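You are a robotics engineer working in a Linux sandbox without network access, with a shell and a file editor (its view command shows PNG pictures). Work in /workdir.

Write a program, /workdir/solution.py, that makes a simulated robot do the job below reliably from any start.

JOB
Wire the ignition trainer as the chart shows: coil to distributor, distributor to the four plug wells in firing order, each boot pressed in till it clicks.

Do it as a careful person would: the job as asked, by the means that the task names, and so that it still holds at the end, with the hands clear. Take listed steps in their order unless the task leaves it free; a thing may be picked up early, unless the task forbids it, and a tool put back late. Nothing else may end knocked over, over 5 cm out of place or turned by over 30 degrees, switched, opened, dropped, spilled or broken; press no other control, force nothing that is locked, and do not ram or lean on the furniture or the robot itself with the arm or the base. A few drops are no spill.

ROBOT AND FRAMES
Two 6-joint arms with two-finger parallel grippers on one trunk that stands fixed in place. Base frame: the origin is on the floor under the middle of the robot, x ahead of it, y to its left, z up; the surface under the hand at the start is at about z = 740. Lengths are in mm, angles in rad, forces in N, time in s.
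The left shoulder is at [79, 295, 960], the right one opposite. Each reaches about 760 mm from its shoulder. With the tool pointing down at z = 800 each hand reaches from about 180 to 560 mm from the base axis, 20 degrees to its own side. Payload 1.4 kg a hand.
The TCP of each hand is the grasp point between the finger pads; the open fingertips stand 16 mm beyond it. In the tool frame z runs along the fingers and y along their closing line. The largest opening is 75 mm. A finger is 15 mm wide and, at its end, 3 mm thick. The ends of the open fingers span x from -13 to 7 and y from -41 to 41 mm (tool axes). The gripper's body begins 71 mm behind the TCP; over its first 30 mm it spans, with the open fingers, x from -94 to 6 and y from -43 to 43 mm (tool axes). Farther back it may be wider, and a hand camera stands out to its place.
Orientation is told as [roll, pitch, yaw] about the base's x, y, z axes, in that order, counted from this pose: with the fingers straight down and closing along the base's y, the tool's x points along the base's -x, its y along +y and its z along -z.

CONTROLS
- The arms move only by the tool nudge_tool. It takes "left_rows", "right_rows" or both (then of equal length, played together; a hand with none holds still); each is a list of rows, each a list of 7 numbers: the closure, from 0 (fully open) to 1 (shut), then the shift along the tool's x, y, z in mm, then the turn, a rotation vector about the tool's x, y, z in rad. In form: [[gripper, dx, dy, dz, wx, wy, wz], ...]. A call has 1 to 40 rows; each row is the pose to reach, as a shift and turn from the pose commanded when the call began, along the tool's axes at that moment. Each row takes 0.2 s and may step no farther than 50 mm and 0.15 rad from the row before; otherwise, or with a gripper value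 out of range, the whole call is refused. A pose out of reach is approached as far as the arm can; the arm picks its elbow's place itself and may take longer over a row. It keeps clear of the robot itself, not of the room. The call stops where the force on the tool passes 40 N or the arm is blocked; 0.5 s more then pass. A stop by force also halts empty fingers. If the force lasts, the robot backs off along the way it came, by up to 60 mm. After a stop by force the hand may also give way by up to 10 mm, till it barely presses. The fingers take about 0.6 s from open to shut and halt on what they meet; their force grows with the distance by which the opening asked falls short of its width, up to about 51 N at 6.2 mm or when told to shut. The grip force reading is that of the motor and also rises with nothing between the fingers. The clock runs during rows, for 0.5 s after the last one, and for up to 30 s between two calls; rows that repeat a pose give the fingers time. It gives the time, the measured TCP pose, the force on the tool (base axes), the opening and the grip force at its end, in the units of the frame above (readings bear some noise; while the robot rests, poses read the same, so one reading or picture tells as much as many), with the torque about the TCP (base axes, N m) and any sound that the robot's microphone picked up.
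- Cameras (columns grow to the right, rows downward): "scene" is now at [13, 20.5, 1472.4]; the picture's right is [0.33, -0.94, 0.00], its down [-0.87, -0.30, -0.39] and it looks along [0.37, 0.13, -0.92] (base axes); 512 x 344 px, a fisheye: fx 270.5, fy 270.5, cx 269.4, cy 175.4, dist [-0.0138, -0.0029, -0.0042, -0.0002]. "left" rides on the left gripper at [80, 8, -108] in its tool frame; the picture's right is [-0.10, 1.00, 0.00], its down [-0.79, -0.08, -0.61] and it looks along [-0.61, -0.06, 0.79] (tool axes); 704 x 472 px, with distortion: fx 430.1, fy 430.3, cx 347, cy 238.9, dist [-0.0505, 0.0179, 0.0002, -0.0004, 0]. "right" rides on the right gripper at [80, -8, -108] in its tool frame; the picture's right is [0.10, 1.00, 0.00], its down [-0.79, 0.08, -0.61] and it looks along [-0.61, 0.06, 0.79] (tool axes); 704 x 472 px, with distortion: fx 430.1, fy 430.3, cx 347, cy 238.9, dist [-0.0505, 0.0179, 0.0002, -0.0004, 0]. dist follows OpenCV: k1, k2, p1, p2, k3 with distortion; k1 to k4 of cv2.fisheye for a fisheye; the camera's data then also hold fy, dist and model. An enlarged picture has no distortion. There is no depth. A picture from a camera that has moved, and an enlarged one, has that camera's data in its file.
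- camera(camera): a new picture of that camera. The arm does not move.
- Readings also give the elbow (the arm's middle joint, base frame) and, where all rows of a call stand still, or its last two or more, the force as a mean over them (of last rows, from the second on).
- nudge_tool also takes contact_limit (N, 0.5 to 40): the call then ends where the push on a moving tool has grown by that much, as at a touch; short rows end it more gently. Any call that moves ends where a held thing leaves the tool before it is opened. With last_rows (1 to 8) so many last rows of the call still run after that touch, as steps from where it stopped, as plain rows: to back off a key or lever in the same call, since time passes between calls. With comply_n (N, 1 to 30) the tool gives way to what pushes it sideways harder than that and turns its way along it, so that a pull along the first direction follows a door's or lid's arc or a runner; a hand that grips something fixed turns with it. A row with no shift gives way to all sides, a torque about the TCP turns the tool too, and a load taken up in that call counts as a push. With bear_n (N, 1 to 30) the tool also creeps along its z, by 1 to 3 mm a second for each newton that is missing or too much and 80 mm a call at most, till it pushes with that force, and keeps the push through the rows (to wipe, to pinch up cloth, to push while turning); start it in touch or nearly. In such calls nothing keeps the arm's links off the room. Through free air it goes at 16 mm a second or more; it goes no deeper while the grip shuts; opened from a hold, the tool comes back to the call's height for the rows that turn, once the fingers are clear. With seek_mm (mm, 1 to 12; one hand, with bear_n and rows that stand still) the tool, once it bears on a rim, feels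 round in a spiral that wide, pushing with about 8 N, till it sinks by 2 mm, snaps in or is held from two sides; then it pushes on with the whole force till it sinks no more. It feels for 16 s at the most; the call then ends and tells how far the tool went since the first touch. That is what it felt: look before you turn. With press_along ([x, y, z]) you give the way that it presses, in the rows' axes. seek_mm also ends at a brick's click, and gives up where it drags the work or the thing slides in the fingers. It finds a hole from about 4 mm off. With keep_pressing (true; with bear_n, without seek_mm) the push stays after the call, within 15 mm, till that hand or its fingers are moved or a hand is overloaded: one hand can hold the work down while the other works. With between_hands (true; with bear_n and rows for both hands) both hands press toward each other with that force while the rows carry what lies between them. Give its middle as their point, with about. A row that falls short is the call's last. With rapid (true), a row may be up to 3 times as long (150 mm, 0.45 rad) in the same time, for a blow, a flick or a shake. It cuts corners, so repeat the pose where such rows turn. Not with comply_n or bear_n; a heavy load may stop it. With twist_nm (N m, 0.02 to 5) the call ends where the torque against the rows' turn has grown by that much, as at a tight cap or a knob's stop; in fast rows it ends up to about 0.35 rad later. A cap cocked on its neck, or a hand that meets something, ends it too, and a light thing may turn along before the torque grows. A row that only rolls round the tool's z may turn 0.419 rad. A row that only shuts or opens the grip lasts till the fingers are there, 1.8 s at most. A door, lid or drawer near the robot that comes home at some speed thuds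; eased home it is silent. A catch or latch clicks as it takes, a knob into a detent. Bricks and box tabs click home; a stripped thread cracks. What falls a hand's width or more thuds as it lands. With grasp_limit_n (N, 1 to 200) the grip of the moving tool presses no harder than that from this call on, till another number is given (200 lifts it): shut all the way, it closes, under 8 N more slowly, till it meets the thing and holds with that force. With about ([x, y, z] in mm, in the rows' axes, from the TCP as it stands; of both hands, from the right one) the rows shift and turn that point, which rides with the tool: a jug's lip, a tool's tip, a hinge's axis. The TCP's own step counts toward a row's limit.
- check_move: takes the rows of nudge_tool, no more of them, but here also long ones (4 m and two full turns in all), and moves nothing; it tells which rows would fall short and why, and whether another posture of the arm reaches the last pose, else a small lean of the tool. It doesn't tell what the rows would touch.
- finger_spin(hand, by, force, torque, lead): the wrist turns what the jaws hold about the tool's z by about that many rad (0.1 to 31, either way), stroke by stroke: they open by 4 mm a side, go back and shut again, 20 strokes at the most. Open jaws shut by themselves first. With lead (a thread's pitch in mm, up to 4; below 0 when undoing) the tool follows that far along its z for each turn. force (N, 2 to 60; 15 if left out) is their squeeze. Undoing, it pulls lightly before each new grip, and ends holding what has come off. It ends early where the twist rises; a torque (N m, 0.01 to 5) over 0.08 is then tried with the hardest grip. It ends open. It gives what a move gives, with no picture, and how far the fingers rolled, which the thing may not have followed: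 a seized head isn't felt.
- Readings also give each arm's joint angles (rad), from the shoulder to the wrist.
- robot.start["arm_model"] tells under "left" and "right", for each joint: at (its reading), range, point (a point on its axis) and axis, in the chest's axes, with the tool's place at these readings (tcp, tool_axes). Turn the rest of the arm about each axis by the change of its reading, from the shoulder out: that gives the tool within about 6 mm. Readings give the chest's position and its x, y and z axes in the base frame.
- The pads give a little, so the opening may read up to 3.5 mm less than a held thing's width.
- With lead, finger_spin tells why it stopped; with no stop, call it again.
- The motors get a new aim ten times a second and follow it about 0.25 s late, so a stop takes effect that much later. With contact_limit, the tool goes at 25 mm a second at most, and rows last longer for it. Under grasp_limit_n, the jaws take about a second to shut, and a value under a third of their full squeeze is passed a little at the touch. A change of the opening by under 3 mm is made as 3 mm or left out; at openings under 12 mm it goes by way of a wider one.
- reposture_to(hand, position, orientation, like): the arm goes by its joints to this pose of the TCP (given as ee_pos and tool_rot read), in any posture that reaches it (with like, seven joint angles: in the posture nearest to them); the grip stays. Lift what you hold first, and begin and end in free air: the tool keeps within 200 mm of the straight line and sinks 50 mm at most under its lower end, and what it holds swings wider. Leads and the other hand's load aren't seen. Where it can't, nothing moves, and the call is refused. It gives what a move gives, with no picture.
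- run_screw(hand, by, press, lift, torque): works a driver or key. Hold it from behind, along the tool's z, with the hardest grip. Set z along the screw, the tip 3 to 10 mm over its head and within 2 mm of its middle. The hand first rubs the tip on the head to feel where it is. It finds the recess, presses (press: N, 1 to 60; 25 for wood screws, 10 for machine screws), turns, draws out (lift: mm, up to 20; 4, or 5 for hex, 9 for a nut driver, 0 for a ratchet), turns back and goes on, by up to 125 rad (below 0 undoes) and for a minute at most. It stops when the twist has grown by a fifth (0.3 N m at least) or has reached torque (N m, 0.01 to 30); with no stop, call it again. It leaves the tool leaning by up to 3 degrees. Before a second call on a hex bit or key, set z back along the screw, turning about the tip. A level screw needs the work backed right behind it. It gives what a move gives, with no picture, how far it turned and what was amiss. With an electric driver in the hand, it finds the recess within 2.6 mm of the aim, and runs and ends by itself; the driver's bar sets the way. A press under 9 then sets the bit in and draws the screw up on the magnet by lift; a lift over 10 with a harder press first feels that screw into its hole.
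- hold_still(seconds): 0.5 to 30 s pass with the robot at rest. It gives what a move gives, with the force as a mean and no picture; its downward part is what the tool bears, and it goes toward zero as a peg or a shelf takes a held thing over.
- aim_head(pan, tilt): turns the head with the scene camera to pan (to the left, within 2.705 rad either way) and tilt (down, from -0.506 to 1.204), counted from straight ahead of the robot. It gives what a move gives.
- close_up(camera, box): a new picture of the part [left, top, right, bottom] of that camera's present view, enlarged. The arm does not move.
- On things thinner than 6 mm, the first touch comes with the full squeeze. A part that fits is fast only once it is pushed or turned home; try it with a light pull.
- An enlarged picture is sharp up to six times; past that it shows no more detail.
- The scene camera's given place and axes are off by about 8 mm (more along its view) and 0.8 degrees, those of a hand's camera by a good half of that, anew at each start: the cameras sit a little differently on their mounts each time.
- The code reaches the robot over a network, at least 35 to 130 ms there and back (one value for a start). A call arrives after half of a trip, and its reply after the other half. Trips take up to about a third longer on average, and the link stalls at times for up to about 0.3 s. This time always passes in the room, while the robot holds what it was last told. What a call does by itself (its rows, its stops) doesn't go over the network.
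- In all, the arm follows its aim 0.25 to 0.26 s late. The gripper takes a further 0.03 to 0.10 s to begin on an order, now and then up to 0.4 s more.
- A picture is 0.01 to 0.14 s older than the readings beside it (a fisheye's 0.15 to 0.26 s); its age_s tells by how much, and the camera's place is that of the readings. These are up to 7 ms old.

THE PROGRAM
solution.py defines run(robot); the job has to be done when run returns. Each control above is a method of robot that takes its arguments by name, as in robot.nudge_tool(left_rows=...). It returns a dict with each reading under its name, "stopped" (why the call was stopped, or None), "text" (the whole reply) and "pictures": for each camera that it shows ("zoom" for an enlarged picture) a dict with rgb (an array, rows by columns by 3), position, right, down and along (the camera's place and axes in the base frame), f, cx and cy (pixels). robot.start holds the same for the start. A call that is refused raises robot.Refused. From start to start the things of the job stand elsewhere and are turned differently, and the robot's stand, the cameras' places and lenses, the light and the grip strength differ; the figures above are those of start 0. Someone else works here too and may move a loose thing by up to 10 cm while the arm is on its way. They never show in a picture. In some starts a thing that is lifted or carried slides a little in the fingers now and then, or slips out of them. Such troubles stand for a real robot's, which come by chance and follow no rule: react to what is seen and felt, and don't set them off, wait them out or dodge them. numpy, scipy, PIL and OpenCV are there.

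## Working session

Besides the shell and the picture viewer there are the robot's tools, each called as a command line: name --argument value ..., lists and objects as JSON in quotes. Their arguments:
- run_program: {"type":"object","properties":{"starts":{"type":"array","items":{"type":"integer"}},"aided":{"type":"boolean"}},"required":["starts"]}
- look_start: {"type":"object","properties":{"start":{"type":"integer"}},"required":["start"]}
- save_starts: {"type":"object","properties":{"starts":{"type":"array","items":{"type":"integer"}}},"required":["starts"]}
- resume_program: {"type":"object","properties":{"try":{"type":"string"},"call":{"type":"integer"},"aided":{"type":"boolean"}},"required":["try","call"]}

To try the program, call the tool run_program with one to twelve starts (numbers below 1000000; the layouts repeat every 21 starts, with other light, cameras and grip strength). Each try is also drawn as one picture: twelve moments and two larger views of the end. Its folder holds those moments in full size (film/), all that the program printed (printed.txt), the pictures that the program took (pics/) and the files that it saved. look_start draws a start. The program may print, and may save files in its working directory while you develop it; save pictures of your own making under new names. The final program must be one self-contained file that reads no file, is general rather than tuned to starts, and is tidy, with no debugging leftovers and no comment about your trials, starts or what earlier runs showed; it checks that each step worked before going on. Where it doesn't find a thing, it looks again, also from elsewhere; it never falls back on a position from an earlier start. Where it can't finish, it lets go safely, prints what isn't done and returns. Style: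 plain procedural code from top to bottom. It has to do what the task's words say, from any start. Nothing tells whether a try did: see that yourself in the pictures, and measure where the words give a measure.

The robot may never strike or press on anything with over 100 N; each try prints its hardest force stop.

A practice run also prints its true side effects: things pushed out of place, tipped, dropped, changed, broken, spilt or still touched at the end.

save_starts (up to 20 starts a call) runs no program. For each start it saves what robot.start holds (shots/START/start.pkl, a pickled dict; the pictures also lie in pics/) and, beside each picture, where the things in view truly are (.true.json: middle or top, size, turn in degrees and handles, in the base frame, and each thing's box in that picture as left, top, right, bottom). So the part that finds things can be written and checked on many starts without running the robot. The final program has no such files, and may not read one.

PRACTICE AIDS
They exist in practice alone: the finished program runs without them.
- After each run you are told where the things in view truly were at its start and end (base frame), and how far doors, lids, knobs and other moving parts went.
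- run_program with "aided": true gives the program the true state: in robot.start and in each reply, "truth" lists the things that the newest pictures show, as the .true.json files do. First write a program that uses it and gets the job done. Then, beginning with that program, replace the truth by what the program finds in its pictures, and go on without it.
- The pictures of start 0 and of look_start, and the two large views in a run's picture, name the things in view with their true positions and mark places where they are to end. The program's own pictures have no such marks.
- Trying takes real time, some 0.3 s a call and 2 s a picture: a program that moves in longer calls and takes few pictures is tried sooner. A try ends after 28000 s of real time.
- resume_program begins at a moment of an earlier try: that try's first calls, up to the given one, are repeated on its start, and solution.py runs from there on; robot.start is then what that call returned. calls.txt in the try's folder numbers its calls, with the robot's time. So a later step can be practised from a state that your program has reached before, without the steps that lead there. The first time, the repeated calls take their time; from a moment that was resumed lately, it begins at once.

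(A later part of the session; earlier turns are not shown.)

```bash
cd /workdir && cat parts/80_job* parts/55_look*
```

```text
# ---------------------------------------------------------------- the job

def sockets_of(lead):
    return dict(zip(SIDE, LEADS[lead][1:]))


def leads_left(job):
    return [lead for lead in LEADS if not job.seated.issuperset(LEADS[lead][1:])]


def clutter(view, boot):
    """How much lies over a boot or where the fingers come down beside it, from 0 to about 1."""
    def share(names, alongs, asides):
        along, aside = np.array(list(itertools.product(alongs, asides)), float).T[:, :, None]
        pixels = project(view, grip + along * boot.axis + aside * unit(np.cross(UP, boot.axis)))
        return np.max([sample(view[name], pixels[None]) for name in names], 0).mean()

    grip = boot.tip - GRIP_BACK[boot.kind] * boot.axis
    return (2 * share(("red", "blue", "rubber"), np.arange(-16, 13, 2), (-20, -17, -14, 14, 17, 20))
            + 2 * share(("red", "blue"), np.arange(-10, 26, 2), (-6, 0, 6)))


def pick_up(job, lead, view, boots, to_wire):
    """Take from the table the end of the lead that is surest and lies freest, to wire it or to move it.

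    Where no grip will do for wiring, it is taken so that it can be laid down for a better one."""
    options, fit_slants = [], (GRIP_SLANT, GRIP_SLANT + 0.1, GRIP_SLANT - 0.07)
    for boot, hand, slants in itertools.product([boot for boot in boots if boot.odds[lead] > 0.3], SIDE,
                                                (fit_slants, (np.pi / 2,), (-np.pi / 2, -1.3, -1.1))):
        cost, *grip = plan_grip(job, hand, boot, -UP, slants)
        if np.isfinite(cost):
            sound = (to_wire and owner_of(lead, boot, hand) == hand and slants is fit_slants
                     and (lead, hand) != (PASSED_ON, "left"))
            if not sound:
                cost += 7 + (slants[0] < 0) + plan_laying(job, hand, in_fingers(boot, *grip_pose(boot, *grip)), lead)[0]
            if lead in job.lying and job.lying[lead].under is not None:
                cost -= size(boot.tip - job.lying[lead].under) / 60
            # A grip on the table is the truer one, and the towers leave less room than the wells.
            cost += (6 * clutter(view, boot) - 4 * np.log(boot.odds[lead] * boot.merit) + (hand == "right")
                     + 3 * sum(size(place - boot.tip) < 12 for place in job.tried))
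            log("option", hand, boot.kind, boot.tip, grip[1], cost, boot.odds[lead], boot.merit, clutter(view, boot))
            options.append((cost, hand, boot, grip, sound))
    if not options:
        look_anew(job)
        raise Trouble(f"no end of {lead} was found within reach")
    _, hand, boot, grip, job.sound = min(options, key=lambda option: option[0])
    job.in_hand = lead
    job.tried.append(boot.tip)
    take_lying(job, hand, boot, *grip)


def topmost(lying, lead):
    """The top one of the leads that lie on this one; itself, if it is free or twisted with another."""
    top = lead
    for _ in lying:
        if top not in lying or lying[top].under is None:
            return top
        gaps = {other: size(way.places - lying[top].under).min() for other, way in lying.items() if other != top}
        if min(gaps.values(), default=99) > 18:
            return top
        top = min(gaps, key=gaps.get)
    return lead


def take_first_end(job, lead):
    """Pick the lead up, unless another, which lies on it or near its sockets, has to be laid aside first."""
    view, boots = survey(job)
    mouths = np.array([mouth_of(job, socket) for socket in LEADS[lead][1:]])
    blocking = [other for other, way in job.lying.items()
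                if np.any((way.places[:, 2] > 770) & (size(way.places - mouths[:, None]) < 90))]
    top = topmost(job.lying, (blocking + [lead])[0]) if job.laid < MOST_LAID else lead
    pick_up(job, top, view, boots, to_wire=top == lead)


def take_other_end(job, lead, holder):
    """Hold the lead up by one end, and take the end that hangs down with the free hand."""
    hand, length, place = OTHER[holder], LEADS[lead][0], np.array([0.5 * job.site.origin[0] + 85, 0, 870])
    set_fingers(job, hand, 65)
    park(job, hand)
    axis = hoist(job, holder, length, place, SIDE[holder])
    job.sound = False
    if not well_held(job, holder):
        raise Trouble(f"the {holder} hand holds its boot badly")
    look_at(job, hand, place + 25 * axis, SIDE[holder] * 1.65, 260)
    kind, colour = boot_for(sockets_of(lead)[hand])
    for wait in (5, 3, 3):
        job.reply = job.robot.hold_still(seconds=wait)
        boot = spot_boot(boot_picture(job, hand), new_boot(kind, colour, place + BOOTS[kind][2] * axis, axis), 80)
        if boot and abs(boot.back[2] - place[2]) < 50:
            break
    else:
        raise Trouble(f"no boot hangs where the free end of {lead} should")
    job.sound = True
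    take_hanging(job, hand, boot, by_cord=lead == PASSED_ON)
    if lead != PASSED_ON and not well_held(job, hand):
        let_go(job, hand)
        raise Trouble(f"the {hand} hand has taken its boot badly")


def pass_on(job):
    """Let the right hand take the boot that the left one holds by its cord."""
    set_fingers(job, "right", 45)
    carry(job, {"left": ready_pose(job, "left", LEADS[PASSED_ON][1])})
    take_hanging(job, "right", held_boot(job, "left"))
    log(keep=scene_picture(job, mouth_of(job, "well 1") + 60 * UP, 110))
    let_go(job, "left")
    park(job, "left")


def wire(job, sockets):
    """Bring the held ends before their sockets, plug in the first of them and let go of it."""
    poses = {hand: ready_pose(job, hand, socket) for hand, socket in sockets.items()}
    carry(job, poses)
    hand, socket = next(iter(sockets.items()))
    if not well_held(job, hand):
        carry(job, {holder: (p - 40 * X - 50 * UP, R) for holder, (p, R) in poses.items()})
        let_go(job, hand)
        raise Trouble(f"a boot has slid in the {hand} hand")
    checkpoint(job, "front" + socket.replace(" ", ""))
    plug(job, hand, socket)
    job.laid = 0
    log(keep=scene_picture(job, mouth_of(job, "well 1") + 60 * UP, 110))
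    let_go(job, hand, 40, 23)
    withdraw(job, hand)


def unplug(job, hand, socket):
    """Take a seated boot out again, to lift the lead whose other end has been lost."""
    (kind, colour), way = boot_for(socket), way_into(job, socket)
    boot = new_boot(kind, colour, mouth_of(job, socket) - BOOTS[kind][0] * UP, -UP)
    p, R = grip_pose(boot, way, HANGING_SLANT)
    set_fingers(job, hand, 26)
    travel(job, hand, p - 40 * R[:, 2] + entry_of(job, socket, 30), R)
    job.arms[hand].socket = socket
    glide(job, hand, p - 40 * R[:, 2], R)
    close_on(job, hand, boot, way, HANGING_SLANT)
    pull_out(job, hand, socket)
    job.sound = True


def advance(job, lead):
    """Take the next step with this lead, by what the hands hold and what is plugged in."""
    sockets, holders = sockets_of(lead), [hand for hand in SIDE if job.arms[hand].held]
    log("STEP", lead, holders, job.reply["time"])
    for hand in SIDE:
        withdraw(job, hand)
    if sockets["right"] in job.seated:
        if not holders:
            park(job, "left")
            unplug(job, "right", sockets["right"])
        elif lead == PASSED_ON and "left" in holders:
            pass_on(job)
        else:
            wire(job, {holders[0]: sockets["left"]})
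    elif len(holders) == 2:
        wire(job, {hand: sockets[hand] for hand in ("right", "left")})
    elif not holders:
        checkpoint(job, "begin" + lead[-1] + str(_N[0]))
        take_first_end(job, lead)
    elif job.sound:
        take_other_end(job, lead, holders[0])
    else:
        job.laid += 1
        park(job, OTHER[holders[0]])
        lay_down(job, holders[0], job.in_hand)


def prepare(job):
    for hand in SIDE:
        park(job, hand)
    look_anew(job)
    for hand in SIDE:
        calibrate(job, hand)
        park(job, hand)
    checkpoint(job, "cal")


def wire_all(job):
    setbacks = dict.fromkeys(LEADS, 0)
    while leads_left(job):
        lead = leads_left(job)[0]
        try:
            advance(job, lead)
        except (Trouble, job.robot.Refused) as trouble:
            print(f"Setback with {lead}: {trouble}")
            log("TROUBLE", trouble, keep=scene_picture(job))
            setbacks[lead] += 1
            if setbacks[lead] > PATIENCE:
                raise


def clear_hands(job):
    """Lay down what the hands still hold, and take them out of the way."""
    for hand in SIDE:
        try:
            withdraw(job, hand)
            if job.arms[hand].held:
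                p, R = tool_pose(job, hand)
                travel(job, hand, np.array([job.site.origin[0] - 170, p[1], TABLE + 70]), R)
                let_go(job, hand)
        except (Trouble, job.robot.Refused):
            job.arms[hand].held = None
            set_fingers(job, hand, 30)
    for hand in SIDE:
        try:
            park(job, hand)
        except (Trouble, job.robot.Refused) as trouble:
            print(f"The {hand} hand is not parked: {trouble}")


def do_job(job, steps):
    try:
        for step in steps:
            step(job)
    except (Trouble, job.robot.Refused) as trouble:
        print(f"Giving up: {trouble}")
    clear_hands(job)
    if job.site: log("END", job.reply["time"], keep=scene_picture(job, mouth_of(job, "well 1") + 60 * UP, 110))
    print(f"Not done: {', '.join(leads_left(job))}." if leads_left(job) else "All five leads are plugged in.")


# ---------------------------------------------------------------- finding the leads

FLAT_FROM, FLAT_SIZE = np.array([110.0, 400, TABLE + BOOT_RADIUS]), (392, 1100)  # far left corner; rows, columns
COVERED = 0.73  # the share of its light that a cord keeps at most where something lies on it


def flat_view(site, cams):
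    """Pictures of the scene camera joined into one that looks straight down, a pixel to the mm."""
    eye, (rows, columns) = cams[0]["position"], FLAT_SIZE
    down, right, f = (FLAT_FROM - to_trainer(site, eye)) * (1, 1, -1)
    view = placed({"f": f, "cx": right, "cy": down}, eye, -site.axes.T[[1, 0, 2]])
    points = at_height(view, np.stack(np.meshgrid(np.arange(columns), np.arange(rows)), -1), FLAT_FROM[2])
    rgb, best = np.zeros((rows, columns, 3), np.float32), np.zeros((rows, columns))
    for cam in cams:
        pixels = project(cam, points)
        inside = np.minimum(pixels, np.subtract(cam["rgb"].shape[1::-1], 1) - pixels).min(-1)
        rgb = np.where((inside > best)[..., None], sample(cam["rgb"].astype(np.float32), pixels), rgb)
        best = np.maximum(best, inside)
    table = np.median(rgb[200:][best[200:] > 0], 0)
    rgb[best == 0] = table
    cast = np.log(table + 20)
    return tinted(prepared(dict(view, rgb=rgb.astype(np.uint8))), cast - cast.mean())


def resting_places(site, cam, pixels):
    """Where things seen at these pixels are, if they lie on the table or on the trainer."""
    heights = np.arange(860, TABLE + BOOT_RADIUS - 1, -3.0)
    places = at_height(cam, pixels[:, None], heights[:, None])
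    lands = gap_to(TRAINER_SOLIDS, to_trainer(site, places - BOOT_RADIUS * UP)) < 0
    lands[:, -1] = True
    return places[np.arange(len(pixels)), lands.argmax(1)]


def cord_ends(cam, colour, reach, step):
    """Pixels of dark rubber that have the cord's colour within reach (px)."""
    near = cv2.dilate(cam[colour], np.ones((2 * reach + 1,) * 2, np.uint8))
    return step * np.argwhere(((near > 0.6) & (cam["rubber"] > 0.6))[::step, ::step])[:, ::-1].astype(float)


def loose_boots(site, view):
    """The boots that lie about, the surest first."""
    found, ways = [], heading(np.linspace(0, 2 * np.pi, 60, endpoint=False))
    for kind, colour in (("short", "blue"), ("short", "red"), ("long", "red")):
        pixels = cord_ends(view, colour, 8, 2)
        backs = np.repeat(resting_places(site, view, pixels), len(ways), 0)
        axes = np.tile(ways, (len(pixels), 1))
        likely = np.flatnonzero([sample(view[colour], project(view, (back - 10 * ways)[:, None]))[:, 0] > 0.5
                                 for back in backs[::len(ways)]])
        for chunk in np.array_split(likely, 1 + len(likely) // 20000) if len(likely) else ():
            tips = backs[chunk] + BOOTS[kind][2] * axes[chunk]
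            merit = boot_merit([view], new_boot(kind, colour, tips, axes[chunk]))
            found += [(m, new_boot(kind, colour, *pose)) for m, *pose in zip(merit, tips, axes[chunk]) if m > 0.25]
    boots, taken = [], np.zeros((1, 1, 3))
    for _, boot in sorted(found, key=lambda entry: -entry[0]):
        if np.mean(size(np.linspace(boot.back, boot.tip, 6) - taken).min(0) < 12) < 0.5:
            boots.append(fit_boot([view], boot, np.array([2, 2, 0.1, 0.01, 0.01, 0.07])))
            taken = np.vstack([taken, np.linspace(boots[-1].back, boots[-1].tip, 12)[:, None]])
    return boots


def trace_cords(view, boots, colour):
    """For each two boots, the best lit way between them along cords of this colour, and under other things.

    Its shade tells how dark it gets at its darkest place, as a cord does where something lies on it."""
    from_cord = ndimage.distance_transform_edt(np.maximum(view["red"], view["blue"]) < 0.5)
    ends = project(view, [boot.back - 10 * boot.axis for boot in boots])[:, ::-1]
    ends = np.clip(np.round(ends).astype(int), 1, np.subtract(FLAT_SIZE, 2))
    way = (from_cord < 4) | (from_cord < 28) & (view["rubber"] > 0.5)
    way[tuple(ends.T)], way[[0, -1]], way[:, [0, -1]] = True, False, False
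    nodes, index, cords = np.argwhere(way), np.cumsum(way).reshape(way.shape) - 1, {}
    beside = nodes + np.array([(0, 1), (1, 0), (1, 1), (1, -1)])[:, None]
    step, a = np.nonzero(way[beside[..., 0], beside[..., 1]])
    b, ends = index[tuple(beside[step, a].T)], index[tuple(ends.T)]
    glow = view["smooth"][way] @ ((1, -1, 0) if colour == "red" else (-1, 0, 1))
    glow /= np.percentile(np.r_[glow[view[colour][way] > 0.5], 100], 85)
    costs = size(nodes[a] - nodes[b]) * (1 + 4 * np.clip(2 - glow[a] - glow[b], 0, 2))
    graph = coo_matrix((costs, (a, b)), (len(nodes),) * 2)
    before = dijkstra(graph, directed=False, indices=ends, return_predecessors=True)[1]
    for first, second in itertools.permutations(range(len(boots)), 2):
        path = [ends[first]]
        while before[second, path[-1]] >= 0:
            path.append(before[second, path[-1]])
        if len(path) > 100:
            pixels = ndimage.gaussian_filter1d(nodes[path, ::-1].astype(float), 3, axis=0, mode="nearest")
            shade = glow[path] / ndimage.maximum_filter1d(np.maximum(glow[path], 0.1), 61)
            cords[first, second] = SimpleNamespace(
                pixels=pixels, length=(size(np.diff(pixels, axis=0)).sum() + 14) / 1.017,
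                shown=np.mean(glow[path] > 0.4), shade=shade[8:-8].min(), darkest=8 + shade[8:-8].argmin())
    return cords


def boot_for(socket):
    """The kind and the colour of the boot that belongs in a socket."""
    return "long" if "well" in socket else "short", "blue" if socket in ("coil", "centre") else "red"


def sort_out(site, view, boots, leads):
    """Give each boot its odds of belonging to each of the leads, by the lengths of the cords between.

    Tells how each lead lies: the places along it, and the place where it passes under something."""
    cords, choices = {colour: trace_cords(view, boots, colour) for colour in ("red", "blue")}, []
    for lead in leads:
        (left, colour), (right, _) = (boot_for(socket) for socket in LEADS[lead][1:])
        options = [(0.002 * boot.merit, None, a) for a, boot in enumerate(boots)
                   if boot.colour == colour and boot.kind in (left, right)]
        for (a, b), cord in cords[colour].items():
            if (boots[a].kind, boots[b].kind) == (left, right):
                weight = boots[a].merit * boots[b].merit * cord.shown ** 6 * (1 if cord.shade > COVERED else 0.3)
                options.append((weight / (1 + ((cord.length - LEADS[lead][0]) / 6) ** 2) ** 1.5, cord, a, b))
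        choices.append(sorted(options, key=lambda option: -option[0])[:8] + [(0.0005, None)])
    odds, readings = np.zeros((len(boots), len(leads))), []
    for choice in itertools.product(*choices):
        used = [k for option in choice for k in option[2:]]
        if len(set(used)) == len(used):
            readings.append((np.prod([option[0] for option in choice]), choice))
            for column, option in enumerate(choice):
                odds[list(option[2:]), column] += readings[-1][0]
    for boot, row in zip(boots, odds / sum(weight for weight, _ in readings)):
        boot.odds = dict(zip(leads, row))
    lying = {}
    for lead, (_, cord, *ends) in zip(leads, max(readings, key=lambda reading: reading[0])[1]):
        places = [np.linspace(boots[k].back, boots[k].tip, 6) for k in ends]
        places += [resting_places(site, view, cord.pixels[::10])] if cord else []
        covered = cord and cord.shade <= COVERED
        if places:
            lying[lead] = SimpleNamespace(places=np.vstack(places), under=at_height(
                view, cord.pixels[cord.darkest], FLAT_FROM[2]) if covered else None)
    return lying


def survey(job):
    """A flat view of the table with the hands out of the way, and the loose boots in it."""
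    for hand in SIDE:
        park(job, hand)
    scene_picture(job)
    view = flat_view(job.site, [scene_picture(job, to_world(job.site, (-130, y, 745)), 62)
                                for y in (230, -10, -250, -500)])
    seated = project(view, [mouth_of(job, socket) + up * UP for socket in job.seated for up in (10, 30, 50)] or [-UP])
    boots = [boot for boot in loose_boots(job.site, view)
             if boot.merit > 0.3 and size(seated - project(view, boot.back)).min() > 22]
    job.lying = sort_out(job.site, view, boots, leads_left(job)) if boots else {}
    log("survey", [f"{b.kind[0]}{b.merit:.1f}:{max(b.odds,key=b.odds.get)[-1]}{max(b.odds.values()):.1f}" for b in boots], [lead for lead, way in job.lying.items() if way.under is not None], keep=view)
    return view, boots
```

```bash
cd /workdir && cat parts/30_trainer* parts/35_boots*; cat devlog.py full.sh res.sh build.sh lg.sh kv.py ed.py
```

```text
# ---------------------------------------------------------------- the trainer

# Solids are upright blocks with round corners: middle (x, y), half sizes, corner radius and top.
TRAINER_SOLIDS = np.array(
    [(0, -153, 72, 306, 0, 746), (0, -258, 34, 160, 10, 790), (0, 0, 0, 0, 48, 819), (0, 104, 0, 0, 26, 826)]
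    + [(x, y, 0, 0, 16 if "well" in name else 10, z) for name, (x, y, z) in SOCKETS.items()], float)
RING = np.linspace(0, 2 * np.pi, 12, endpoint=False)


def gap_to(solids, points):
    beside = size(np.maximum(np.abs(points[..., None, :2] - solids[:, :2]) - solids[:, 2:4], 0)) - solids[:, 4]
    return np.maximum(beside, points[..., None, 2] - solids[:, 5]).min(-1)


def to_world(site, points):
    return np.asarray(points, float) @ site.axes.T + site.origin


def to_trainer(site, points):
    return (points - site.origin) @ site.axes


def with_boots(seated):
    """The trainer's solids with the boots that are in these sockets."""
    boots = [(x, y, 0, 0, BOOT_RADIUS, z + (50 if "well" in name else 36))
             for name, (x, y, z) in SOCKETS.items() if name in seated]
    return np.vstack([TRAINER_SOLIDS, *boots])


def socket_outline(name, eye, empty, count):
    """A socket's edges as seen from the eye, in the trainer's frame, with count samples on a short edge."""
    bore, rim, wall = {"well": (5.9, 13.5, 15.6), "coil": (4.3, 8.1, 10.3)}.get(name[:4], (4.3, 7.3, 9.4))
    mouth = np.array(SOCKETS[name], float)
    sight, fan = unit(eye - mouth), np.linspace(0.5, 1.2, count)
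    parts, rims = [flanks(eye, mouth - 2 * UP, mouth - 10 * UP, wall, ANY, count)], []
    angles = np.arctan2(sight[1], sight[0]) + np.r_[-fan, fan]
    if empty:
        rims.append(arc(mouth, rim, ANY, angles + np.pi * (sight[2] > 0)))
    if empty and sight[2] > 0.08:
        ring = np.linspace(0, 2 * np.pi, 3 * count, endpoint=False)
        parts.append(arc(mouth, bore, DARK if "well" in name else ANY, ring))
    if "well" not in name:
        rims.append(arc(mouth - 1.2 * UP, wall, ANY, angles[::2]))
        rims.append(arc(mouth, rim, ANY, angles[1::2]) if empty else arc(mouth, 8.9, -DARK, angles[1::2]))
    for edges in rims if sight[2] < 0.4 else ():
        edges[:, 2] = UP
        parts.append(edges)
    return np.concatenate(parts)


def trainer_outline(site, eye, seated=(), target=None):
    """The trainer's edges that can be seen from the eye, in the world; those of a target socket more densely."""
    eye, parts = to_trainer(site, eye), []
    blocks = ((PLATE, TABLE, DARK, (50, 30, 14, 14)),  # the plate, its name tag and the cover's flange
              ((-69.2, -54.9, -353.1, -162.9, 746), 746, -DARK, (12, 12, 5, 5)),
              ((-50.2, 50.2, -434.9, -80.7, 753), 746, -DARK, (20, 0, 8, 8)))
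    for (near, far, right, left, top), foot, tone, counts in blocks:
        sides = (((near, right), (near, left), -X), ((far, right), (far, left), X),
                 ((near, right), (far, right), -Y), ((near, left), (far, left), Y))
        for (a, b, outward), count in zip(sides, counts):
            z = foot if (eye[:2] - a) @ outward[:2] > 0 else top
            parts.append(line((*a, z), (*b, z), outward, tone, count))
    parts += [arc(np.array([-61, y, 749.3]), 5.3, -DARK, RING[::2]) for y in (143.2, -449.2)]
    parts += [socket_outline(name, eye, name not in seated, 10 if name == target else 4) for name in SOCKETS]
    skirt = arc(790.1 * UP, 47.7, RED, np.arctan2(eye[1], eye[0]) + np.linspace(-1.2, 1.2, 14))
    skirt[:, 2] = -UP
    edges = np.concatenate(parts + [skirt, flanks(eye, 792 * UP, 814 * UP, 47.7, RED, 6),
                                    flanks(eye, 104 * Y + 755 * UP, 104 * Y + 805 * UP, 26.7, DARK, 6)])
    sights = edges[:, :1] + unit(eye - edges[:, :1]) * np.r_[3:30:3, 30:240:7][:, None]
    edges = edges[(gap_to(with_boots(seated), sights) > -1.5).all(1)]
    edges[:, :3] = edges[:, :3] @ site.axes.T
    edges[:, 0] += site.origin
    return edges


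def spot_trainer(cam):
    """The trainer's rough place and yaw: a dark plate with a red cap, on a light table."""
    tones = cam["tones"]
    light, red = tones.mean(2), np.clip(-tones @ RED, 0, 0.4).astype(np.float32)
    near, far, right, left, top = PLATE
    ys = np.linspace(right + 15, left - 15, 16)
    plate = ([(near + 7, y, top) for y in ys if not -330 < y < -180]
             + [(near + 25, y, top) for y in (60, 100, 140, -70)] + [(x, right + 8, top) for x in (-40, 0, 40)])
    around = ([(near - 10, y, TABLE) for y in ys] + [(-30, y, 790) for y in np.linspace(-100, -420, 8)]
              + [(x, y, TABLE) for x in (-50, -20) for y in (left + 12, right - 12)])
    cap = [(x, y, 822) for x in (-35, -10, 10, 35) for y in (-12, 12)] + [(0, y, 824) for y in (-38, 38, 86, 122)]
    grid = np.stack(np.meshgrid(np.arange(330, 680, 5.0), np.arange(-150, 450, 5.0), [0]), -1).reshape(-1, 1, 3)
    found = []
    for yaw in np.linspace(-0.3, 0.3, 21):
        dark, bright, capped = (sample(image, project(cam, grid + points @ about(UP, yaw).T)).mean(1)
                                for image, points in ((light, plate), (light, around), (red, cap)))
        merit = bright - dark + 2 * capped
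        found.append((merit.max(), *grid[merit.argmax(), 0, :2], yaw))
    return np.array(max(found)[1:])


def site_at(values):
    return SimpleNamespace(origin=np.r_[values[:2], 0], yaw=values[2], axes=about(UP, values[2]))


def fit_trainer(cams, rough, seated, known):
    """The trainer's place and yaw, unless they are known, with the scene camera's error and the support for them."""
    first, doubt = site_at(rough), np.array([12, 12, 0.025]) / (1000 if known else 1)
    edges = trainer_outline(first, cams[0]["position"], seated)

    def views_of(values):
        moved, shifted = site_at(values), edges.copy()
        shifted[:, 0] = to_world(moved, to_trainer(first, edges[:, 0]))
        return [(nudged_camera(cam, values[3:]), shifted) for cam in cams]

    prior = np.r_[rough, np.zeros(6)]
    start = search(views_of, prior, np.diag([*doubt, 3, 3, 8, 0.005, 0.005, 0.005]) ** 2)[0]
    values, _, fit = adjust(views_of, prior, np.diag([*4 * doubt, 5, 5, 8, 0.008, 0.008, 0.008]) ** 2, start)
    return values, fit


# ---------------------------------------------------------------- boots in pictures

def ramp(values, low, high):
    return np.clip((values - low) / (high - low), 0, 1).astype(np.float32)


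def tinted(cam, cast=0.0):
    """The picture with maps of its light, and of how much each pixel looks like cord, brass or rubber."""
    r, g, b = np.moveaxis(cam["tones"] - cast, -1, 0)
    red, blue = ramp(r - g, 0.55, 0.85), ramp(b - r, 0.4, 0.7)
    brass = ramp(g - b, 0.1, 0.25) * ramp(r - b, 0.25, 0.45) * (1 - red)
    light = np.max([r, g, b], 0).astype(np.float32)
    level = np.percentile(light, 65)
    return dict(cam, red=red, blue=blue, brass=brass, light=light,
                rubber=ramp(level - light, 0.3, 0.55) * (1 - red) * (1 - blue))


def new_boot(kind, colour, tip, axis):
    """A boot; its axis runs from its back, where the cord enters, to its tip."""
    return SimpleNamespace(kind=kind, colour=colour, tip=tip, axis=axis, back=tip - BOOTS[kind][2] * axis)


def boot_merit(cams, boots):
    """How much the pictures look like each of many boots, from 0 to 1."""
    def look(name, alongs, asides=(0,)):
        along, aside = np.array(list(itertools.product(alongs, asides)), float).T[:, :, None]
        places = boots.back[:, None] + along * boots.axis[:, None] + aside * side[:, None]
        return sample(cam[name], project(cam, places))

    nose, radius, length = BOOTS[boots.kind]
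    body, snout = np.linspace(3, length - nose - 3, 4), length - nose + np.array([0.3, 0.7]) * nose
    merit = 1.0
    for cam in cams:
        side = unit(np.cross(boots.axis, boots.back - cam["position"]))
        cord = np.sort(look(boots.colour, (-9, -13, -18, -23), (-1.5, 1.5)), 1)[:, 3:].mean(1)
        dark = np.c_[look("rubber", body, (-7, 0, 7)), look("rubber", (-3.5,), (-2, 2))].mean(1)
        front = look("brass" if boots.kind == "short" else "rubber", snout, (2 - radius, radius - 2)).mean(1)
        level = np.median(look("light", body, (-4, 4)), 1)[:, None]
        around = np.c_[look("light", body, (-11, 11)), look("light", snout, (-radius - 3, radius + 3)),
                       look("light", (length + 3,), (-2, 2)), look("light", (-5,), (-8, 8))]
        around = ramp(around - level, 0.1, 0.5).mean(1)
        merit = merit * (0.05 + 0.95 * cord) * dark ** 2 * (0.1 + 0.9 * front) * (0.2 + 0.8 * around)
    return merit ** (1 / len(cams))


def boot_outline(boot, eye, shown=99.0):
    """A boot's edges as seen from the eye, as far back as it is shown behind its nose."""
    def face(back, r, tone, angles, outward):
        centre = tip - back * axis
        edges = arc(centre, r, tone, np.array(angles), side, toward * np.sign((centre - eye) @ outward))
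        edges[:, 2] = outward
        return edges

    nose, radius, length = BOOTS[boot.kind]
    tip, axis, tone = boot.tip, boot.axis, BRASS if boot.kind == "short" else DARK
    toward = across(eye - tip, axis)
    side, corners = np.cross(axis, toward), np.r_[0.3:1.0:3j, np.pi - 1.0:np.pi - 0.3:3j]
    parts = [flanks(eye, tip - 3.5 * axis, tip - (nose - 1.5) * axis, radius, tone, 6),
             flanks(eye, tip - (nose + 1) * axis, tip - min(length - 3, nose + shown) * axis, 8.95, DARK, 8),
             face(0, radius - 1.7, tone, np.r_[0.8:2.34:4j], axis), face(nose, 8.9, DARK, corners, axis)]
    if boot.kind == "short":
        shoulder = tip - nose * axis
        root = radius if (eye - shoulder) @ axis > 0 else 8.9
        parts.append(arc(shoulder, root, DARK, np.arccos(np.linspace(-2.5, 2.5, 4) / root), side, toward))
        parts[-1][:, 2] = axis
    if shown > length:
        parts += [face(length, 7.5, DARK, corners[[1, 4]], -axis),
                  flanks(eye, tip - (length + 8) * axis, tip - (length + 13) * axis, 4, ANY, 2)]
    return np.concatenate(parts)


def moved_boot(boot, values):
    """The boot, or as many as there are values, after a shift of its middle and a small turn about it."""
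    half, axis = BOOTS[boot.kind][2] / 2, unit(boot.axis + np.cross(values[..., 3:], boot.axis))
    return new_boot(boot.kind, boot.colour, boot.tip + values[..., :3] + half * (axis - boot.axis), axis)


def fit_boot(cams, boot, spread):
    """Fit a boot to pictures, given the spread of its shift and turn. Its merit tells how well that went."""
    def views_of(values):
        return [(cam, boot_outline(moved_boot(boot, values), cam["position"])) for cam in cams]

    dice, best = np.random.default_rng(0), np.zeros((30, 6))
    for scale in (1.0, 0.5, 0.3, 0.15):
        draws = np.vstack([best, *(best + scale * dice.standard_normal((60, 30, 6)))])
        merit = boot_merit(cams, moved_boot(boot, draws * spread)) - 0.004 * np.sum(draws ** 2, 1)
        best = draws[np.argsort(-merit)[:30]]
    reach = np.clip(1.6 * cams[0]["f"] / ((boot.tip - cams[0]["position"]) @ cams[0]["along"]), 2, 6)
    values, _, fit = adjust(views_of, np.zeros(6), np.diag(spread) ** 2, best[0] * spread, (reach, reach, 2, 2), 0.8)
    boot = moved_boot(boot, values)
    boot.merit = np.sqrt(max(merit.max(), 0) * fit)
    return boot


def fit_held(cams, boot, narrowed, spread):
    """Fit a held boot, which the fingers have narrowed by about that share, to pictures in the tool's frame.

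    spread is that of its shift along itself, across the fingers and out of them, of its pitch and
    its lean, and of the narrowing."""
    def moved(values):
        return moved_boot(boot, np.r_[values[:3] @ axes, values[3:5] @ axes[1:]])

    def views_of(values):
        edges = boot_outline(moved(values), cams[0]["position"], 9)
        edges[:, 0, 1] -= (edges[:, 0, 1] - moved(values).tip[1]) * (narrowed + values[5])
        return [(cam, edges) for cam in cams]

    axes, cov, fits = np.array([boot.axis, Y, np.cross(boot.axis, Y)]), np.diag(spread) ** 2, []
    for pitch in (-spread[3], 0.0, spread[3]):
        start = search(views_of, np.r_[0, 0, 0, pitch, 0, 0], cov * np.diag([1, 1, 1, 0.1, 1, 1]), 3000)[0]
        values = adjust(views_of, np.zeros(6), cov, start, (6, 4, 3, 2), 0.7)[0]
        fits.append((np.mean([support(views_of(values), within) for within in (0.5, 1.0, 1.5)]), values))
    merit, values = max(fits, key=lambda fit: fit[0] - 0.01 * np.sum((fit[1] / spread) ** 2))
    boot = moved(values)
    boot.merit, boot.narrowed = merit, narrowed + values[5]
    return boot


import sys as _sys, pickle as _pickle, time as _time
_sys.path.insert(0,'/workdir')
np.set_printoptions(precision=2,suppress=True,linewidth=200)
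_LOG=open('log.txt','w'); _N=[0]; _JOB=[None]
def _strip(o):
    if isinstance(o,dict): return {k:_strip(v) for k,v in o.items() if k not in('smooth','tones')}
    if isinstance(o,(list,tuple)): return [_strip(v) for v in o]
    return o
def log(*a,keep=None):
    tag=''
    if keep is not None:
        tag=f'[k{len(_KEPT)}]'; _pickle.dump(_strip(keep),open(f'k{len(_KEPT)}.pkl','wb')); _KEPT.append(0)
    print(f'{_N[0]:4d}',*[round(float(v),2) if isinstance(v,(float,np.floating)) else v for v in a],tag,file=_LOG,flush=True)
_KEPT=[]
class _Spy:
    def __init__(s,r): s._r=r; s.start=r.start; s.Refused=r.Refused
    def __getattr__(s,n):
        def f(**k):
            _N[0]+=1; r=getattr(s._r,n)(**k)
            if 'left_ee_pos' in r:
                ex=[l for l in r['text'].split('\n') if not l.startswith(('left_','right_','chest','head','time','left joints allow','right joints allow','stops so far'))]
                if ex or r['stopped']: log('  !',n,r['stopped'],ex)
            return r
        return f
def checkpoint(job,name):
    d={k:v for k,v in vars(job).items() if k not in('robot','head_poses')}; _pickle.dump((_N[0],_strip(d)),open(f'cp_{name}.pkl','wb')); log('CHECKPOINT',name)
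def restore(robot,path):
    n,d=_pickle.load(open(path,'rb')); _N[0]=n; j=new_job(robot); d.pop('reply')
    for h in SIDE: d['arms'][h]=SimpleNamespace(**{**vars(j.arms[h]),**vars(d['arms'][h])})
    vars(j).update(d); j.seated=set(j.seated); return j
def run(robot):
    import traceback
    try: main(robot)
    except Exception: log(traceback.format_exc()[-900:]); print('EXCEPTION')
def truth(job,pat='boot',cam='scene'):
    r=job.robot.camera(camera=cam); T=r.get('truth') or []
    T=T.get('things',T) if isinstance(T,dict) else T
    return [t for t in T if pat in t['name']]
def where(job,hand,socket,tag):
    b=held_boot(job,hand); way=way_into(job,socket); d=b.tip-mouth_of(job,socket)
    log(' ',socket,tag,np.array([d@way,d@np.cross(UP,way),d[2]]),'tilt',np.degrees([b.axis@way,b.axis@np.cross(UP,way)]).round(1),'wind',np.round(1000*(job.arms[hand].aim-readings(job,hand))).astype(int),'droop',np.round(1000*job.arms[hand].slack[:,0]).astype(int),round(job.reply['time']))
#!/bin/sh
cat > tail.py <<EOT
def main(robot):
    do_job(new_job(_Spy(robot)),(prepare,wire_all))
EOT
./build.sh tail.py; python -m py_compile solution.py
#!/bin/sh
# res.sh RUN CP : build a dev program that resumes from a checkpoint
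f=$(ls /workdir/runs/$1*/cp_$2*.pkl | head -1)
cat > tail.py <<EOT
def main(robot):
    robot=_Spy(robot); job=restore(robot,'$f')
    ${3:-do_job(job,(wire_all,))}
EOT
./build.sh tail.py; python -c "
import pickle;print('$f',pickle.load(open('$f','rb'))[0])"; python -m py_compile solution.py
#!/bin/sh
# build.sh tail.py : dev build
cat parts/[0-9]*.py devlog.py $1 > solution.py
#!/bin/sh
for d in $(ls -d runs/$1*); do echo "== $d"; grep -v "${2:-trainer\| aim\|hanging\|spot\|opening\|carry\| low \| above\|hover\|held [lr][a-z]* 0.[789]}" $d/log.txt | cut -c1-${3:-170}; done
from P import *
import sys
run=glob.glob(f'/workdir/runs/{sys.argv[1]}*')[0]; ims=[]
for k in sys.argv[2:]:
    o=load(f'{run}/k{k}.pkl'); o=o if isinstance(o,(list,tuple)) else [o]
    cams=[c for c in o if isinstance(c,dict)]; rest=[c for c in o if not isinstance(c,dict)]
    for c in cams:
        im=c['rgb'][...,::-1].copy()
        for b in rest:
            if isinstance(b,np.ndarray): overlay(c,b,1,(0,255,255),im)
            elif b is not None: overlay(c,boot_outline(b,c['position']),1,(0,255,0),im)
        ims.append(label(im,k))
n=len(ims); sheet(ims,min(n,3) if n!=4 else 2,width=600 if n>2 else 704)
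def sub(f,old,new):
    f='/workdir/parts/'+f+'.py'; s=open(f).read(); assert s.count(old)==1,(f,s.count(old),old); open(f,'w').write(s.replace(old,new))
def between(f,a,b,new):
    f='/workdir/parts/'+f+'.py'; s=open(f).read(); i=s.index(a); j=s.index(b,i+1) if b else len(s); open(f,'w').write(s[:i]+new+s[j:])
```

```bash
cd /workdir && grep -n "STEP lead 2" runs/040_start1/log.txt | head -30; awk '/STEP lead 2/{f=1} f' runs/040_start1/log.txt | grep -v "trainer\| aim\|hanging\|spot\|option\| low \|held [lr][a-z]* 0.[789]" | cut -c1-210 | head -120
```

```text
368: 440 STEP lead 2 [] 747.5 
381: 455 STEP lead 2 ['right'] 783.0 
395: 472 STEP lead 2 ['left', 'right'] 819.8 
418: 501 STEP lead 2 ['left'] 863.5 
431: 518 STEP lead 2 [] 892.1 
436: 527 STEP lead 2 ['right'] 914.5 
450: 545 STEP lead 2 ['left', 'right'] 954.5 
558: 654 STEP lead 2 ['left', 'right'] 1148.3 
660: 760 STEP lead 2 ['left', 'right'] 1330.4 
751: 855 STEP lead 2 ['left'] 1484.8 
762: 871 STEP lead 2 ['right'] 1513.7 
 440 STEP lead 2 [] 747.5 
 440 CHECKPOINT begin2440 
 447 survey ['l0.8:21.0', 's0.8:21.0'] [] [k128]
 450 lying right 0.82 [ 0.89  3.69 -1.43] [-0.01 -1.    0.01] [-0.06 -1.    0.  ] [k129]
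 453 at grip [ 0.03  0.48 -5.49] [-0.  0.  0.] 
 454 opening 10.1 58.3 
 455 STEP lead 2 ['right'] 783.0 
 456 hoist 0.37 [ 331.91 -196.31 1155.04] [ 0.07 -1.    0.  ] [ 0.73 -0.05 -0.69] 0.36 
 459 held right 0.63 [42.16  1.04 26.85] 65.34 -0.02 0.55 10.1 [k130]
 459 grip right 7.49 7.41 
 468 final [323.36 -12.   873.81] [ 0.02  0.14 -0.99] 
 471 at grip [ 0.33 -0.86 -0.36] [ 0. -0. -0.] 
 472 opening 5.5 58.1 
 472 STEP lead 2 ['left', 'right'] 819.8 
 475 grip right 9.43 6.92 
 475 CHECKPOINT frontwell2 
 480   well 2 above [ 1.16 -2.25 19.74] tilt [ 1.  -0.1] wind [-1 -1 -6 -1 -2  3] droop [ 0 -2 -6 -3 -1  2] 832 
 483   well 2 hover [ 4.51 -0.08  9.82] tilt [ 0.5 -0.2] wind [  1   2 -10   4  -4   1] droop [ 0 -1 -8 -3 -2  2] 835 
 494   well 2 down [ 2.66  1.02 -1.12] tilt [-1.2  0.2] wind [ 0 10 -3  0 -4  2] droop [ 0  0 -5 -4 -2  2] 849 
 495   ! nudge_tool None ['heard: snap'] 
 495   well 2 F20 [  5.04  -0.64 -19.89] tilt [ 0.8 -0.6] wind [ -5 -13   4  17  -9   4] droop [ 0  0 -5 -4 -2  2] 855 
 496 [k142]
 499 back True [-0.54  1.22  0.55] [-0.5, -0.5, 1.8] 
 500 back True [0.24 0.76 0.37] [-1.6, -0.6, 0.4] 
 501 back True [1.12 0.64 1.21] [0.9, -0.4, 0.9] 
 501 STEP lead 2 ['left'] 863.5 
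 509 final [339.44 161.06 877.23] [ 0.06  0.06 -1.  ] 
 511 at grip [-0.67  0.37 -2.54] [-0. -0. -0.] 
 512 opening 12.1 57.8 
 513 [k146]
 516   ! nudge_tool stopped in row 8 (right hand): the held thing left the tool; the commanded pose is now the measured one ['heard: thud', 'stopped in row 8 (right hand): the held thing left the tool; the comm
 518 TROUBLE a boot has slipped out of the right hand [k147]
 518 STEP lead 2 [] 892.1 
 525 at grip [-3.24  0.15 -0.57] [ 0.   -0.01 -0.  ] 
 526 opening 16.8 58.1 
 527   ! nudge_tool None ['heard: pop'] 
 527 pulled 4 [ 1.66  0.33 13.68] 
 527 STEP lead 2 ['right'] 914.5 
 530 hoist 0.37 [ 336.27 -193.43 1152.27] [ 0.07 -1.    0.  ] [ 0.73 -0.04 -0.68] 0.39 
 533 held right 0.64 [35.58  1.61 29.5 ] 62.7 -0.01 0.13 16.8 [k148]
 533 grip right 11.13 1.04 
 542 final [328.48 -18.79 877.41] [ 0.01  0.11 -0.99] 
 544 at grip [-0.98  0.19 -0.14] [ 0. -0. -0.] 
 545 opening 5.9 58.2 
 545 STEP lead 2 ['left', 'right'] 954.5 
 548 grip right 4.83 3.24 
 548 CHECKPOINT frontwell2 
 553   well 2 above [ 4.72 -0.34 21.67] tilt [0.4 0. ] wind [ 7 -5  8  7 15 -6] droop [ 7 -8  7  6 13 -5] 967 
 556   well 2 hover [ 3.96  0.21 10.5 ] tilt [-0.  0.] wind [ 5 -6 12  0 14 -5] droop [ 7 -7  9  3 13 -5] 970 
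 564   well 2 down [ 0.06 -0.11 -0.97] tilt [-0.2  0.1] wind [ 6  2  8  7 12 -6] droop [ 7 -7  9  3 12 -5] 979 
 565   well 2 F20 [  4.95  -1.15 -14.06] tilt [ 1.4 -0.4] wind [ 8 -5 10 25 19 -4] droop [ 7 -7  9  3 12 -5] 985 
 566   well 2 F27 [  5.57   0.75 -14.21] tilt [ 1.1 -0.3] wind [ 3 -5 15 14 17 -6] droop [ 7 -7  9  3 12 -5] 991 
 567 pulled 4 [-2.14  1.64  0.89] 
 570   well 2 hover [3.04 2.23 9.28] tilt [-0.4  0.1] wind [  3 -10  10   9  16  -6] droop [ 6 -8  9  6 14 -5] 995 
 580   well 2 down [ 1.02  0.61 -1.12] tilt [-0.2 -0. ] wind [ 5  1 10 11 14 -6] droop [ 5 -7  9  5 12 -5] 1008 
 581   well 2 F20 [  5.15   0.14 -13.94] tilt [ 1.1 -0.2] wind [ 2 -3 15 16 16 -7] droop [ 5 -7  9  5 12 -5] 1014 
 582   well 2 F27 [  5.04   0.92 -14.5 ] tilt [ 1.2 -0.2] wind [ 2 -5 12 22 19 -7] droop [ 5 -7  9  5 12 -5] 1020 
 583 pulled 4 [ 3.06  3.55 -8.07] 
 584 pulled 10 [ 4.55  4.76 19.82] 
 587   well 2 hover [ 1.01 -0.85  8.43] tilt [-0.6  0. ] wind [ 6 -8  9  7 14 -4] droop [ 5 -7  9  6 13 -5] 1028 
 595   well 2 down [-0.51  0.05 -0.92] tilt [-0.1  0.3] wind [ 6  3  9  8 16 -8] droop [ 5 -7  9  5 13 -6] 1037 
 596   well 2 F20 [ 5.88  0.92 -6.87] tilt [1.8 0. ] wind [  5  14  11  13  28 -11] droop [ 5 -7  9  5 13 -6] 1042 
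 597   well 2 F27 [  5.38   0.28 -14.45] tilt [ 1.2 -0.3] wind [ 3 -5 13 21 18 -6] droop [ 5 -7  9  5 13 -6] 1049 
 598 pulled 4 [ 4.63  4.14 18.09] 
 601   well 2 hover [-0.57 -0.14  6.53] tilt [-0.5 -0. ] wind [  2 -11   6  11   7  -8] droop [ 5 -9  8  7 10 -7] 1053 
 612   well 2 down [ 2.98  0.06 -1.6 ] tilt [0.1 0.2] wind [ 5 -2  6 18 12 -8] droop [ 5 -7  5  6 12 -7] 1067 
 613   well 2 F20 [  4.67  -0.86 -13.68] tilt [ 1.  -0.4] wind [ 4 -1 12 12 14 -4] droop [ 5 -7  5  6 12 -7] 1072 
 614   well 2 F27 [  4.7   -0.47 -14.18] tilt [ 1.  -0.3] wind [ 4 -3 12 13 15 -6] droop [ 5 -7  5  6 12 -7] 1079 
 615 pulled 4 [  3.63   2.17 -10.51] 
 616 pulled 10 [ 6.1   5.66 22.01] 
 619   well 2 hover [2.15 1.8  8.61] tilt [-0.9  0.1] wind [  5 -11  12   2  15  -7] droop [ 5 -8  9  5 13 -7] 1086 
 630   well 2 down [-1.81 -0.46 -0.79] tilt [-0.5  0.3] wind [ 4  1 12  9 13 -7] droop [ 5 -8 11  5 13 -6] 1100 
 631   well 2 F20 [ 5.53  0.71 -5.66] tilt [ 2.  -0.2] wind [ 7 16  9 17 32 -7] droop [ 5 -8 11  5 13 -6] 1106 
 632   well 2 F27 [  5.09   0.12 -13.99] tilt [ 1.2 -0.4] wind [ 3 -5 16 17 18 -4] droop [ 5 -8 11  5 13 -6] 1112 
 633 pulled 4 [ 3.26  4.39 17.67] 
 636   well 2 hover [-2.58  0.92  6.83] tilt [-0.7  0.2] wind [  7 -10   5  10  15  -7] droop [ 5 -9  8  7 13 -6] 1116 
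 650   well 2 down [ 2.34  0.62 -1.43] tilt [-0.8  0.4] wind [ 5  1  8 10 16 -8] droop [ 5 -8  9  8 15 -7] 1134 
 651   well 2 F20 [  4.58  -0.65 -13.63] tilt [ 1.  -0.5] wind [ 3 -2 14 16 16 -5] droop [ 5 -8  9  8 15 -7] 1139 
 652   well 2 F27 [  5.23   0.63 -14.23] tilt [ 1.  -0.5] wind [ 1 -5 15 17 17 -4] droop [ 5 -8  9  8 15 -7] 1146 
 653 pulled 4 [ 2.84  2.28 10.26] 
 654 TROUBLE a boot does not go into well 2 [k185]
 654 STEP lead 2 ['left', 'right'] 1148.3 
 659 grip right 5.77 2.81 
 659 CHECKPOINT frontwell2 
 664   well 2 above [ 3.92 -1.32 20.18] tilt [ 0.6 -0.3] wind [ 7 -7  5 10 13 -3] droop [ 6 -8  6  7 11 -5] 1161 
 667   well 2 hover [ 5.71  0.54 11.61] tilt [ 0.3 -0.2] wind [ 3 -6 12  7 10 -5] droop [ 5 -7  9  7 11 -5] 1164 
 679   well 2 down [ 1.1   0.25 -1.05] tilt [-0.2  0.1] wind [ 5  2 12 14 17 -6] droop [ 4 -5  9  8 14 -5] 1178 
 680   well 2 F20 [  5.09   0.68 -14.46] tilt [ 1.1 -0.1] wind [ 2 -2 15 20 21 -8] droop [ 4 -5  9  8 14 -5] 1184 
 681   well 2 F27 [  5.03   0.77 -14.86] tilt [ 1.1 -0.1] wind [ 2 -3 15 21 23 -6] droop [ 4 -5  9  8 14 -5] 1190 
 682 pulled 4 [0.38 1.01 5.97] 
 685   well 2 hover [-1.28 -0.11  5.46] tilt [-0.6  0.2] wind [ 5 -6  6  6 17 -3] droop [ 4 -5  8  8 15 -4] 1194 
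 694   well 2 down [ 1.17 -0.68 -1.01] tilt [-0.2  0.3] wind [ 5  2  7 13 14 -6] droop [ 5 -5  8  4 14 -5] 1204 
 695   well 2 F20 [  4.56  -0.45 -14.95] tilt [ 1.2 -0.4] wind [ 4 -3 10 22 16 -4] droop [ 5 -5  8  4 14 -5] 1210 
 696   well 2 F27 [  4.51   0.07 -14.98] tilt [ 1.  -0.3] wind [ 3 -3 12 17 18 -5] droop [ 5 -5  8  4 14 -5] 1217 
 697 pulled 4 [ 2.09  2.47 11.34] 
 700   well 2 hover [1.2  1.14 7.66] tilt [-0.8  0.1] wind [ 4 -9 10  5 11 -7] droop [ 5 -7  8  5 13 -6] 1220 
 707   well 2 down [ 0.13 -0.1  -1.  ] tilt [-0.6  0.3] wind [ 5  2 16 10 16 -4] droop [ 6 -7 12  5 13 -6] 1229 
 708   well 2 F20 [ 5.55  0.71 -7.94] tilt [ 2.  -0.1] wind [ 6 11  9 24 29 -9] droop [ 6 -7 12  5 13 -6] 1235 
 709   well 2 F27 [  5.07  -0.22 -14.47] tilt [ 1.3 -0.5] wind [ 4 -5 15 24 19 -3] droop [ 6 -7 12  5 13 -6] 1242 
 710 pulled 4 [ 4.74  3.58 18.65] 
 713   well 2 hover [-2.97  1.59  5.37] tilt [-1.3  0.3] wind [ 5 -9 10 -2 14 -6] droop [ 6 -7 11  2 13 -6] 1245 
 723   well 2 down [ 1.8  -0.44 -1.12] tilt [-0.3  0.1] wind [ 6  2  8 11 14 -9] droop [ 6 -6 10  6 12 -6] 1257 
 724   well 2 F20 [  5.23   1.17 -13.58] tilt [ 1.1 -0.5] wind [ 0 -1 15 16 13 -5] droop [ 6 -6 10  6 12 -6] 1263 
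 725   well 2 F27 [  4.66   0.1  -14.89] tilt [ 1.  -0.4] wind [ 3 -4 16 15 15 -5] droop [ 6 -6 10  6 12 -6] 1270 
 726 pulled 4 [ 2.3   3.86 11.83] 
 729   well 2 hover [-0.3   0.3   6.31] tilt [-1.   0.2] wind [ 5 -9 10  3 11 -7] droop [ 5 -7 10  5 12 -6] 1273 
 740   well 2 down [-1.93 -0.59 -0.8 ] tilt [-1.3  0.2] wind [ 5  1 12  6 13 -5] droop [ 5 -7 10  2 12 -6] 1287 
 741   well 2 F20 [ 4.84  0.85 -7.98] tilt [1.7 0.1] wind [  8  12  10  12  32 -10] droop [ 5 -7 10  2 12 -6] 1292 
 742   well 2 F27 [  4.7    1.24 -14.48] tilt [ 1.2 -0.4] wind [ 2 -4 11 19 18 -4] droop [ 5 -7 10  2 12 -6] 1299 
 743 pulled 4 [-0.8   1.61  2.  ] 
 746   well 2 hover [ 2.46 -0.17 10.59] tilt [-0.2  0.1] wind [ 7 -4 11  1 12 -8] droop [ 6 -6 10  2 12 -7] 1303 
 756   well 2 down [ 3.48 -0.03 -2.59] tilt [-0.2  0.1] wind [ 4 -4 11 18 14 -7] droop [ 6 -7 10  4 12 -6] 1316 
 757   well 2 F20 [  4.47  -0.44 -14.05] tilt [ 1.1 -0.5] wind [ 4 -2 15 14 16 -3] droop [ 6 -7 10  4 12 -6] 1321 
 758   well 2 F27 [  4.43  -0.16 -15.07] tilt [ 0.9 -0.4] wind [ 4 -4 17 11 16 -4] droop [ 6 -7 10  4 12 -6] 1328 
 759 pulled 4 [ 2.42  2.85 15.55] 
 760 TROUBLE a boot does not go into well 2 [k217]
 760 STEP lead 2 ['left', 'right'] 1330.4 
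 765 grip right 5.32 2.92 
 765 CHECKPOINT frontwell2 
 770   well 2 above [ 4.15 -1.02 19.63] tilt [-0.3 -0.2] wind [ 5 -6  9 -1 12 -6] droop [ 9 -9  8  1 14 -7] 1343 
```

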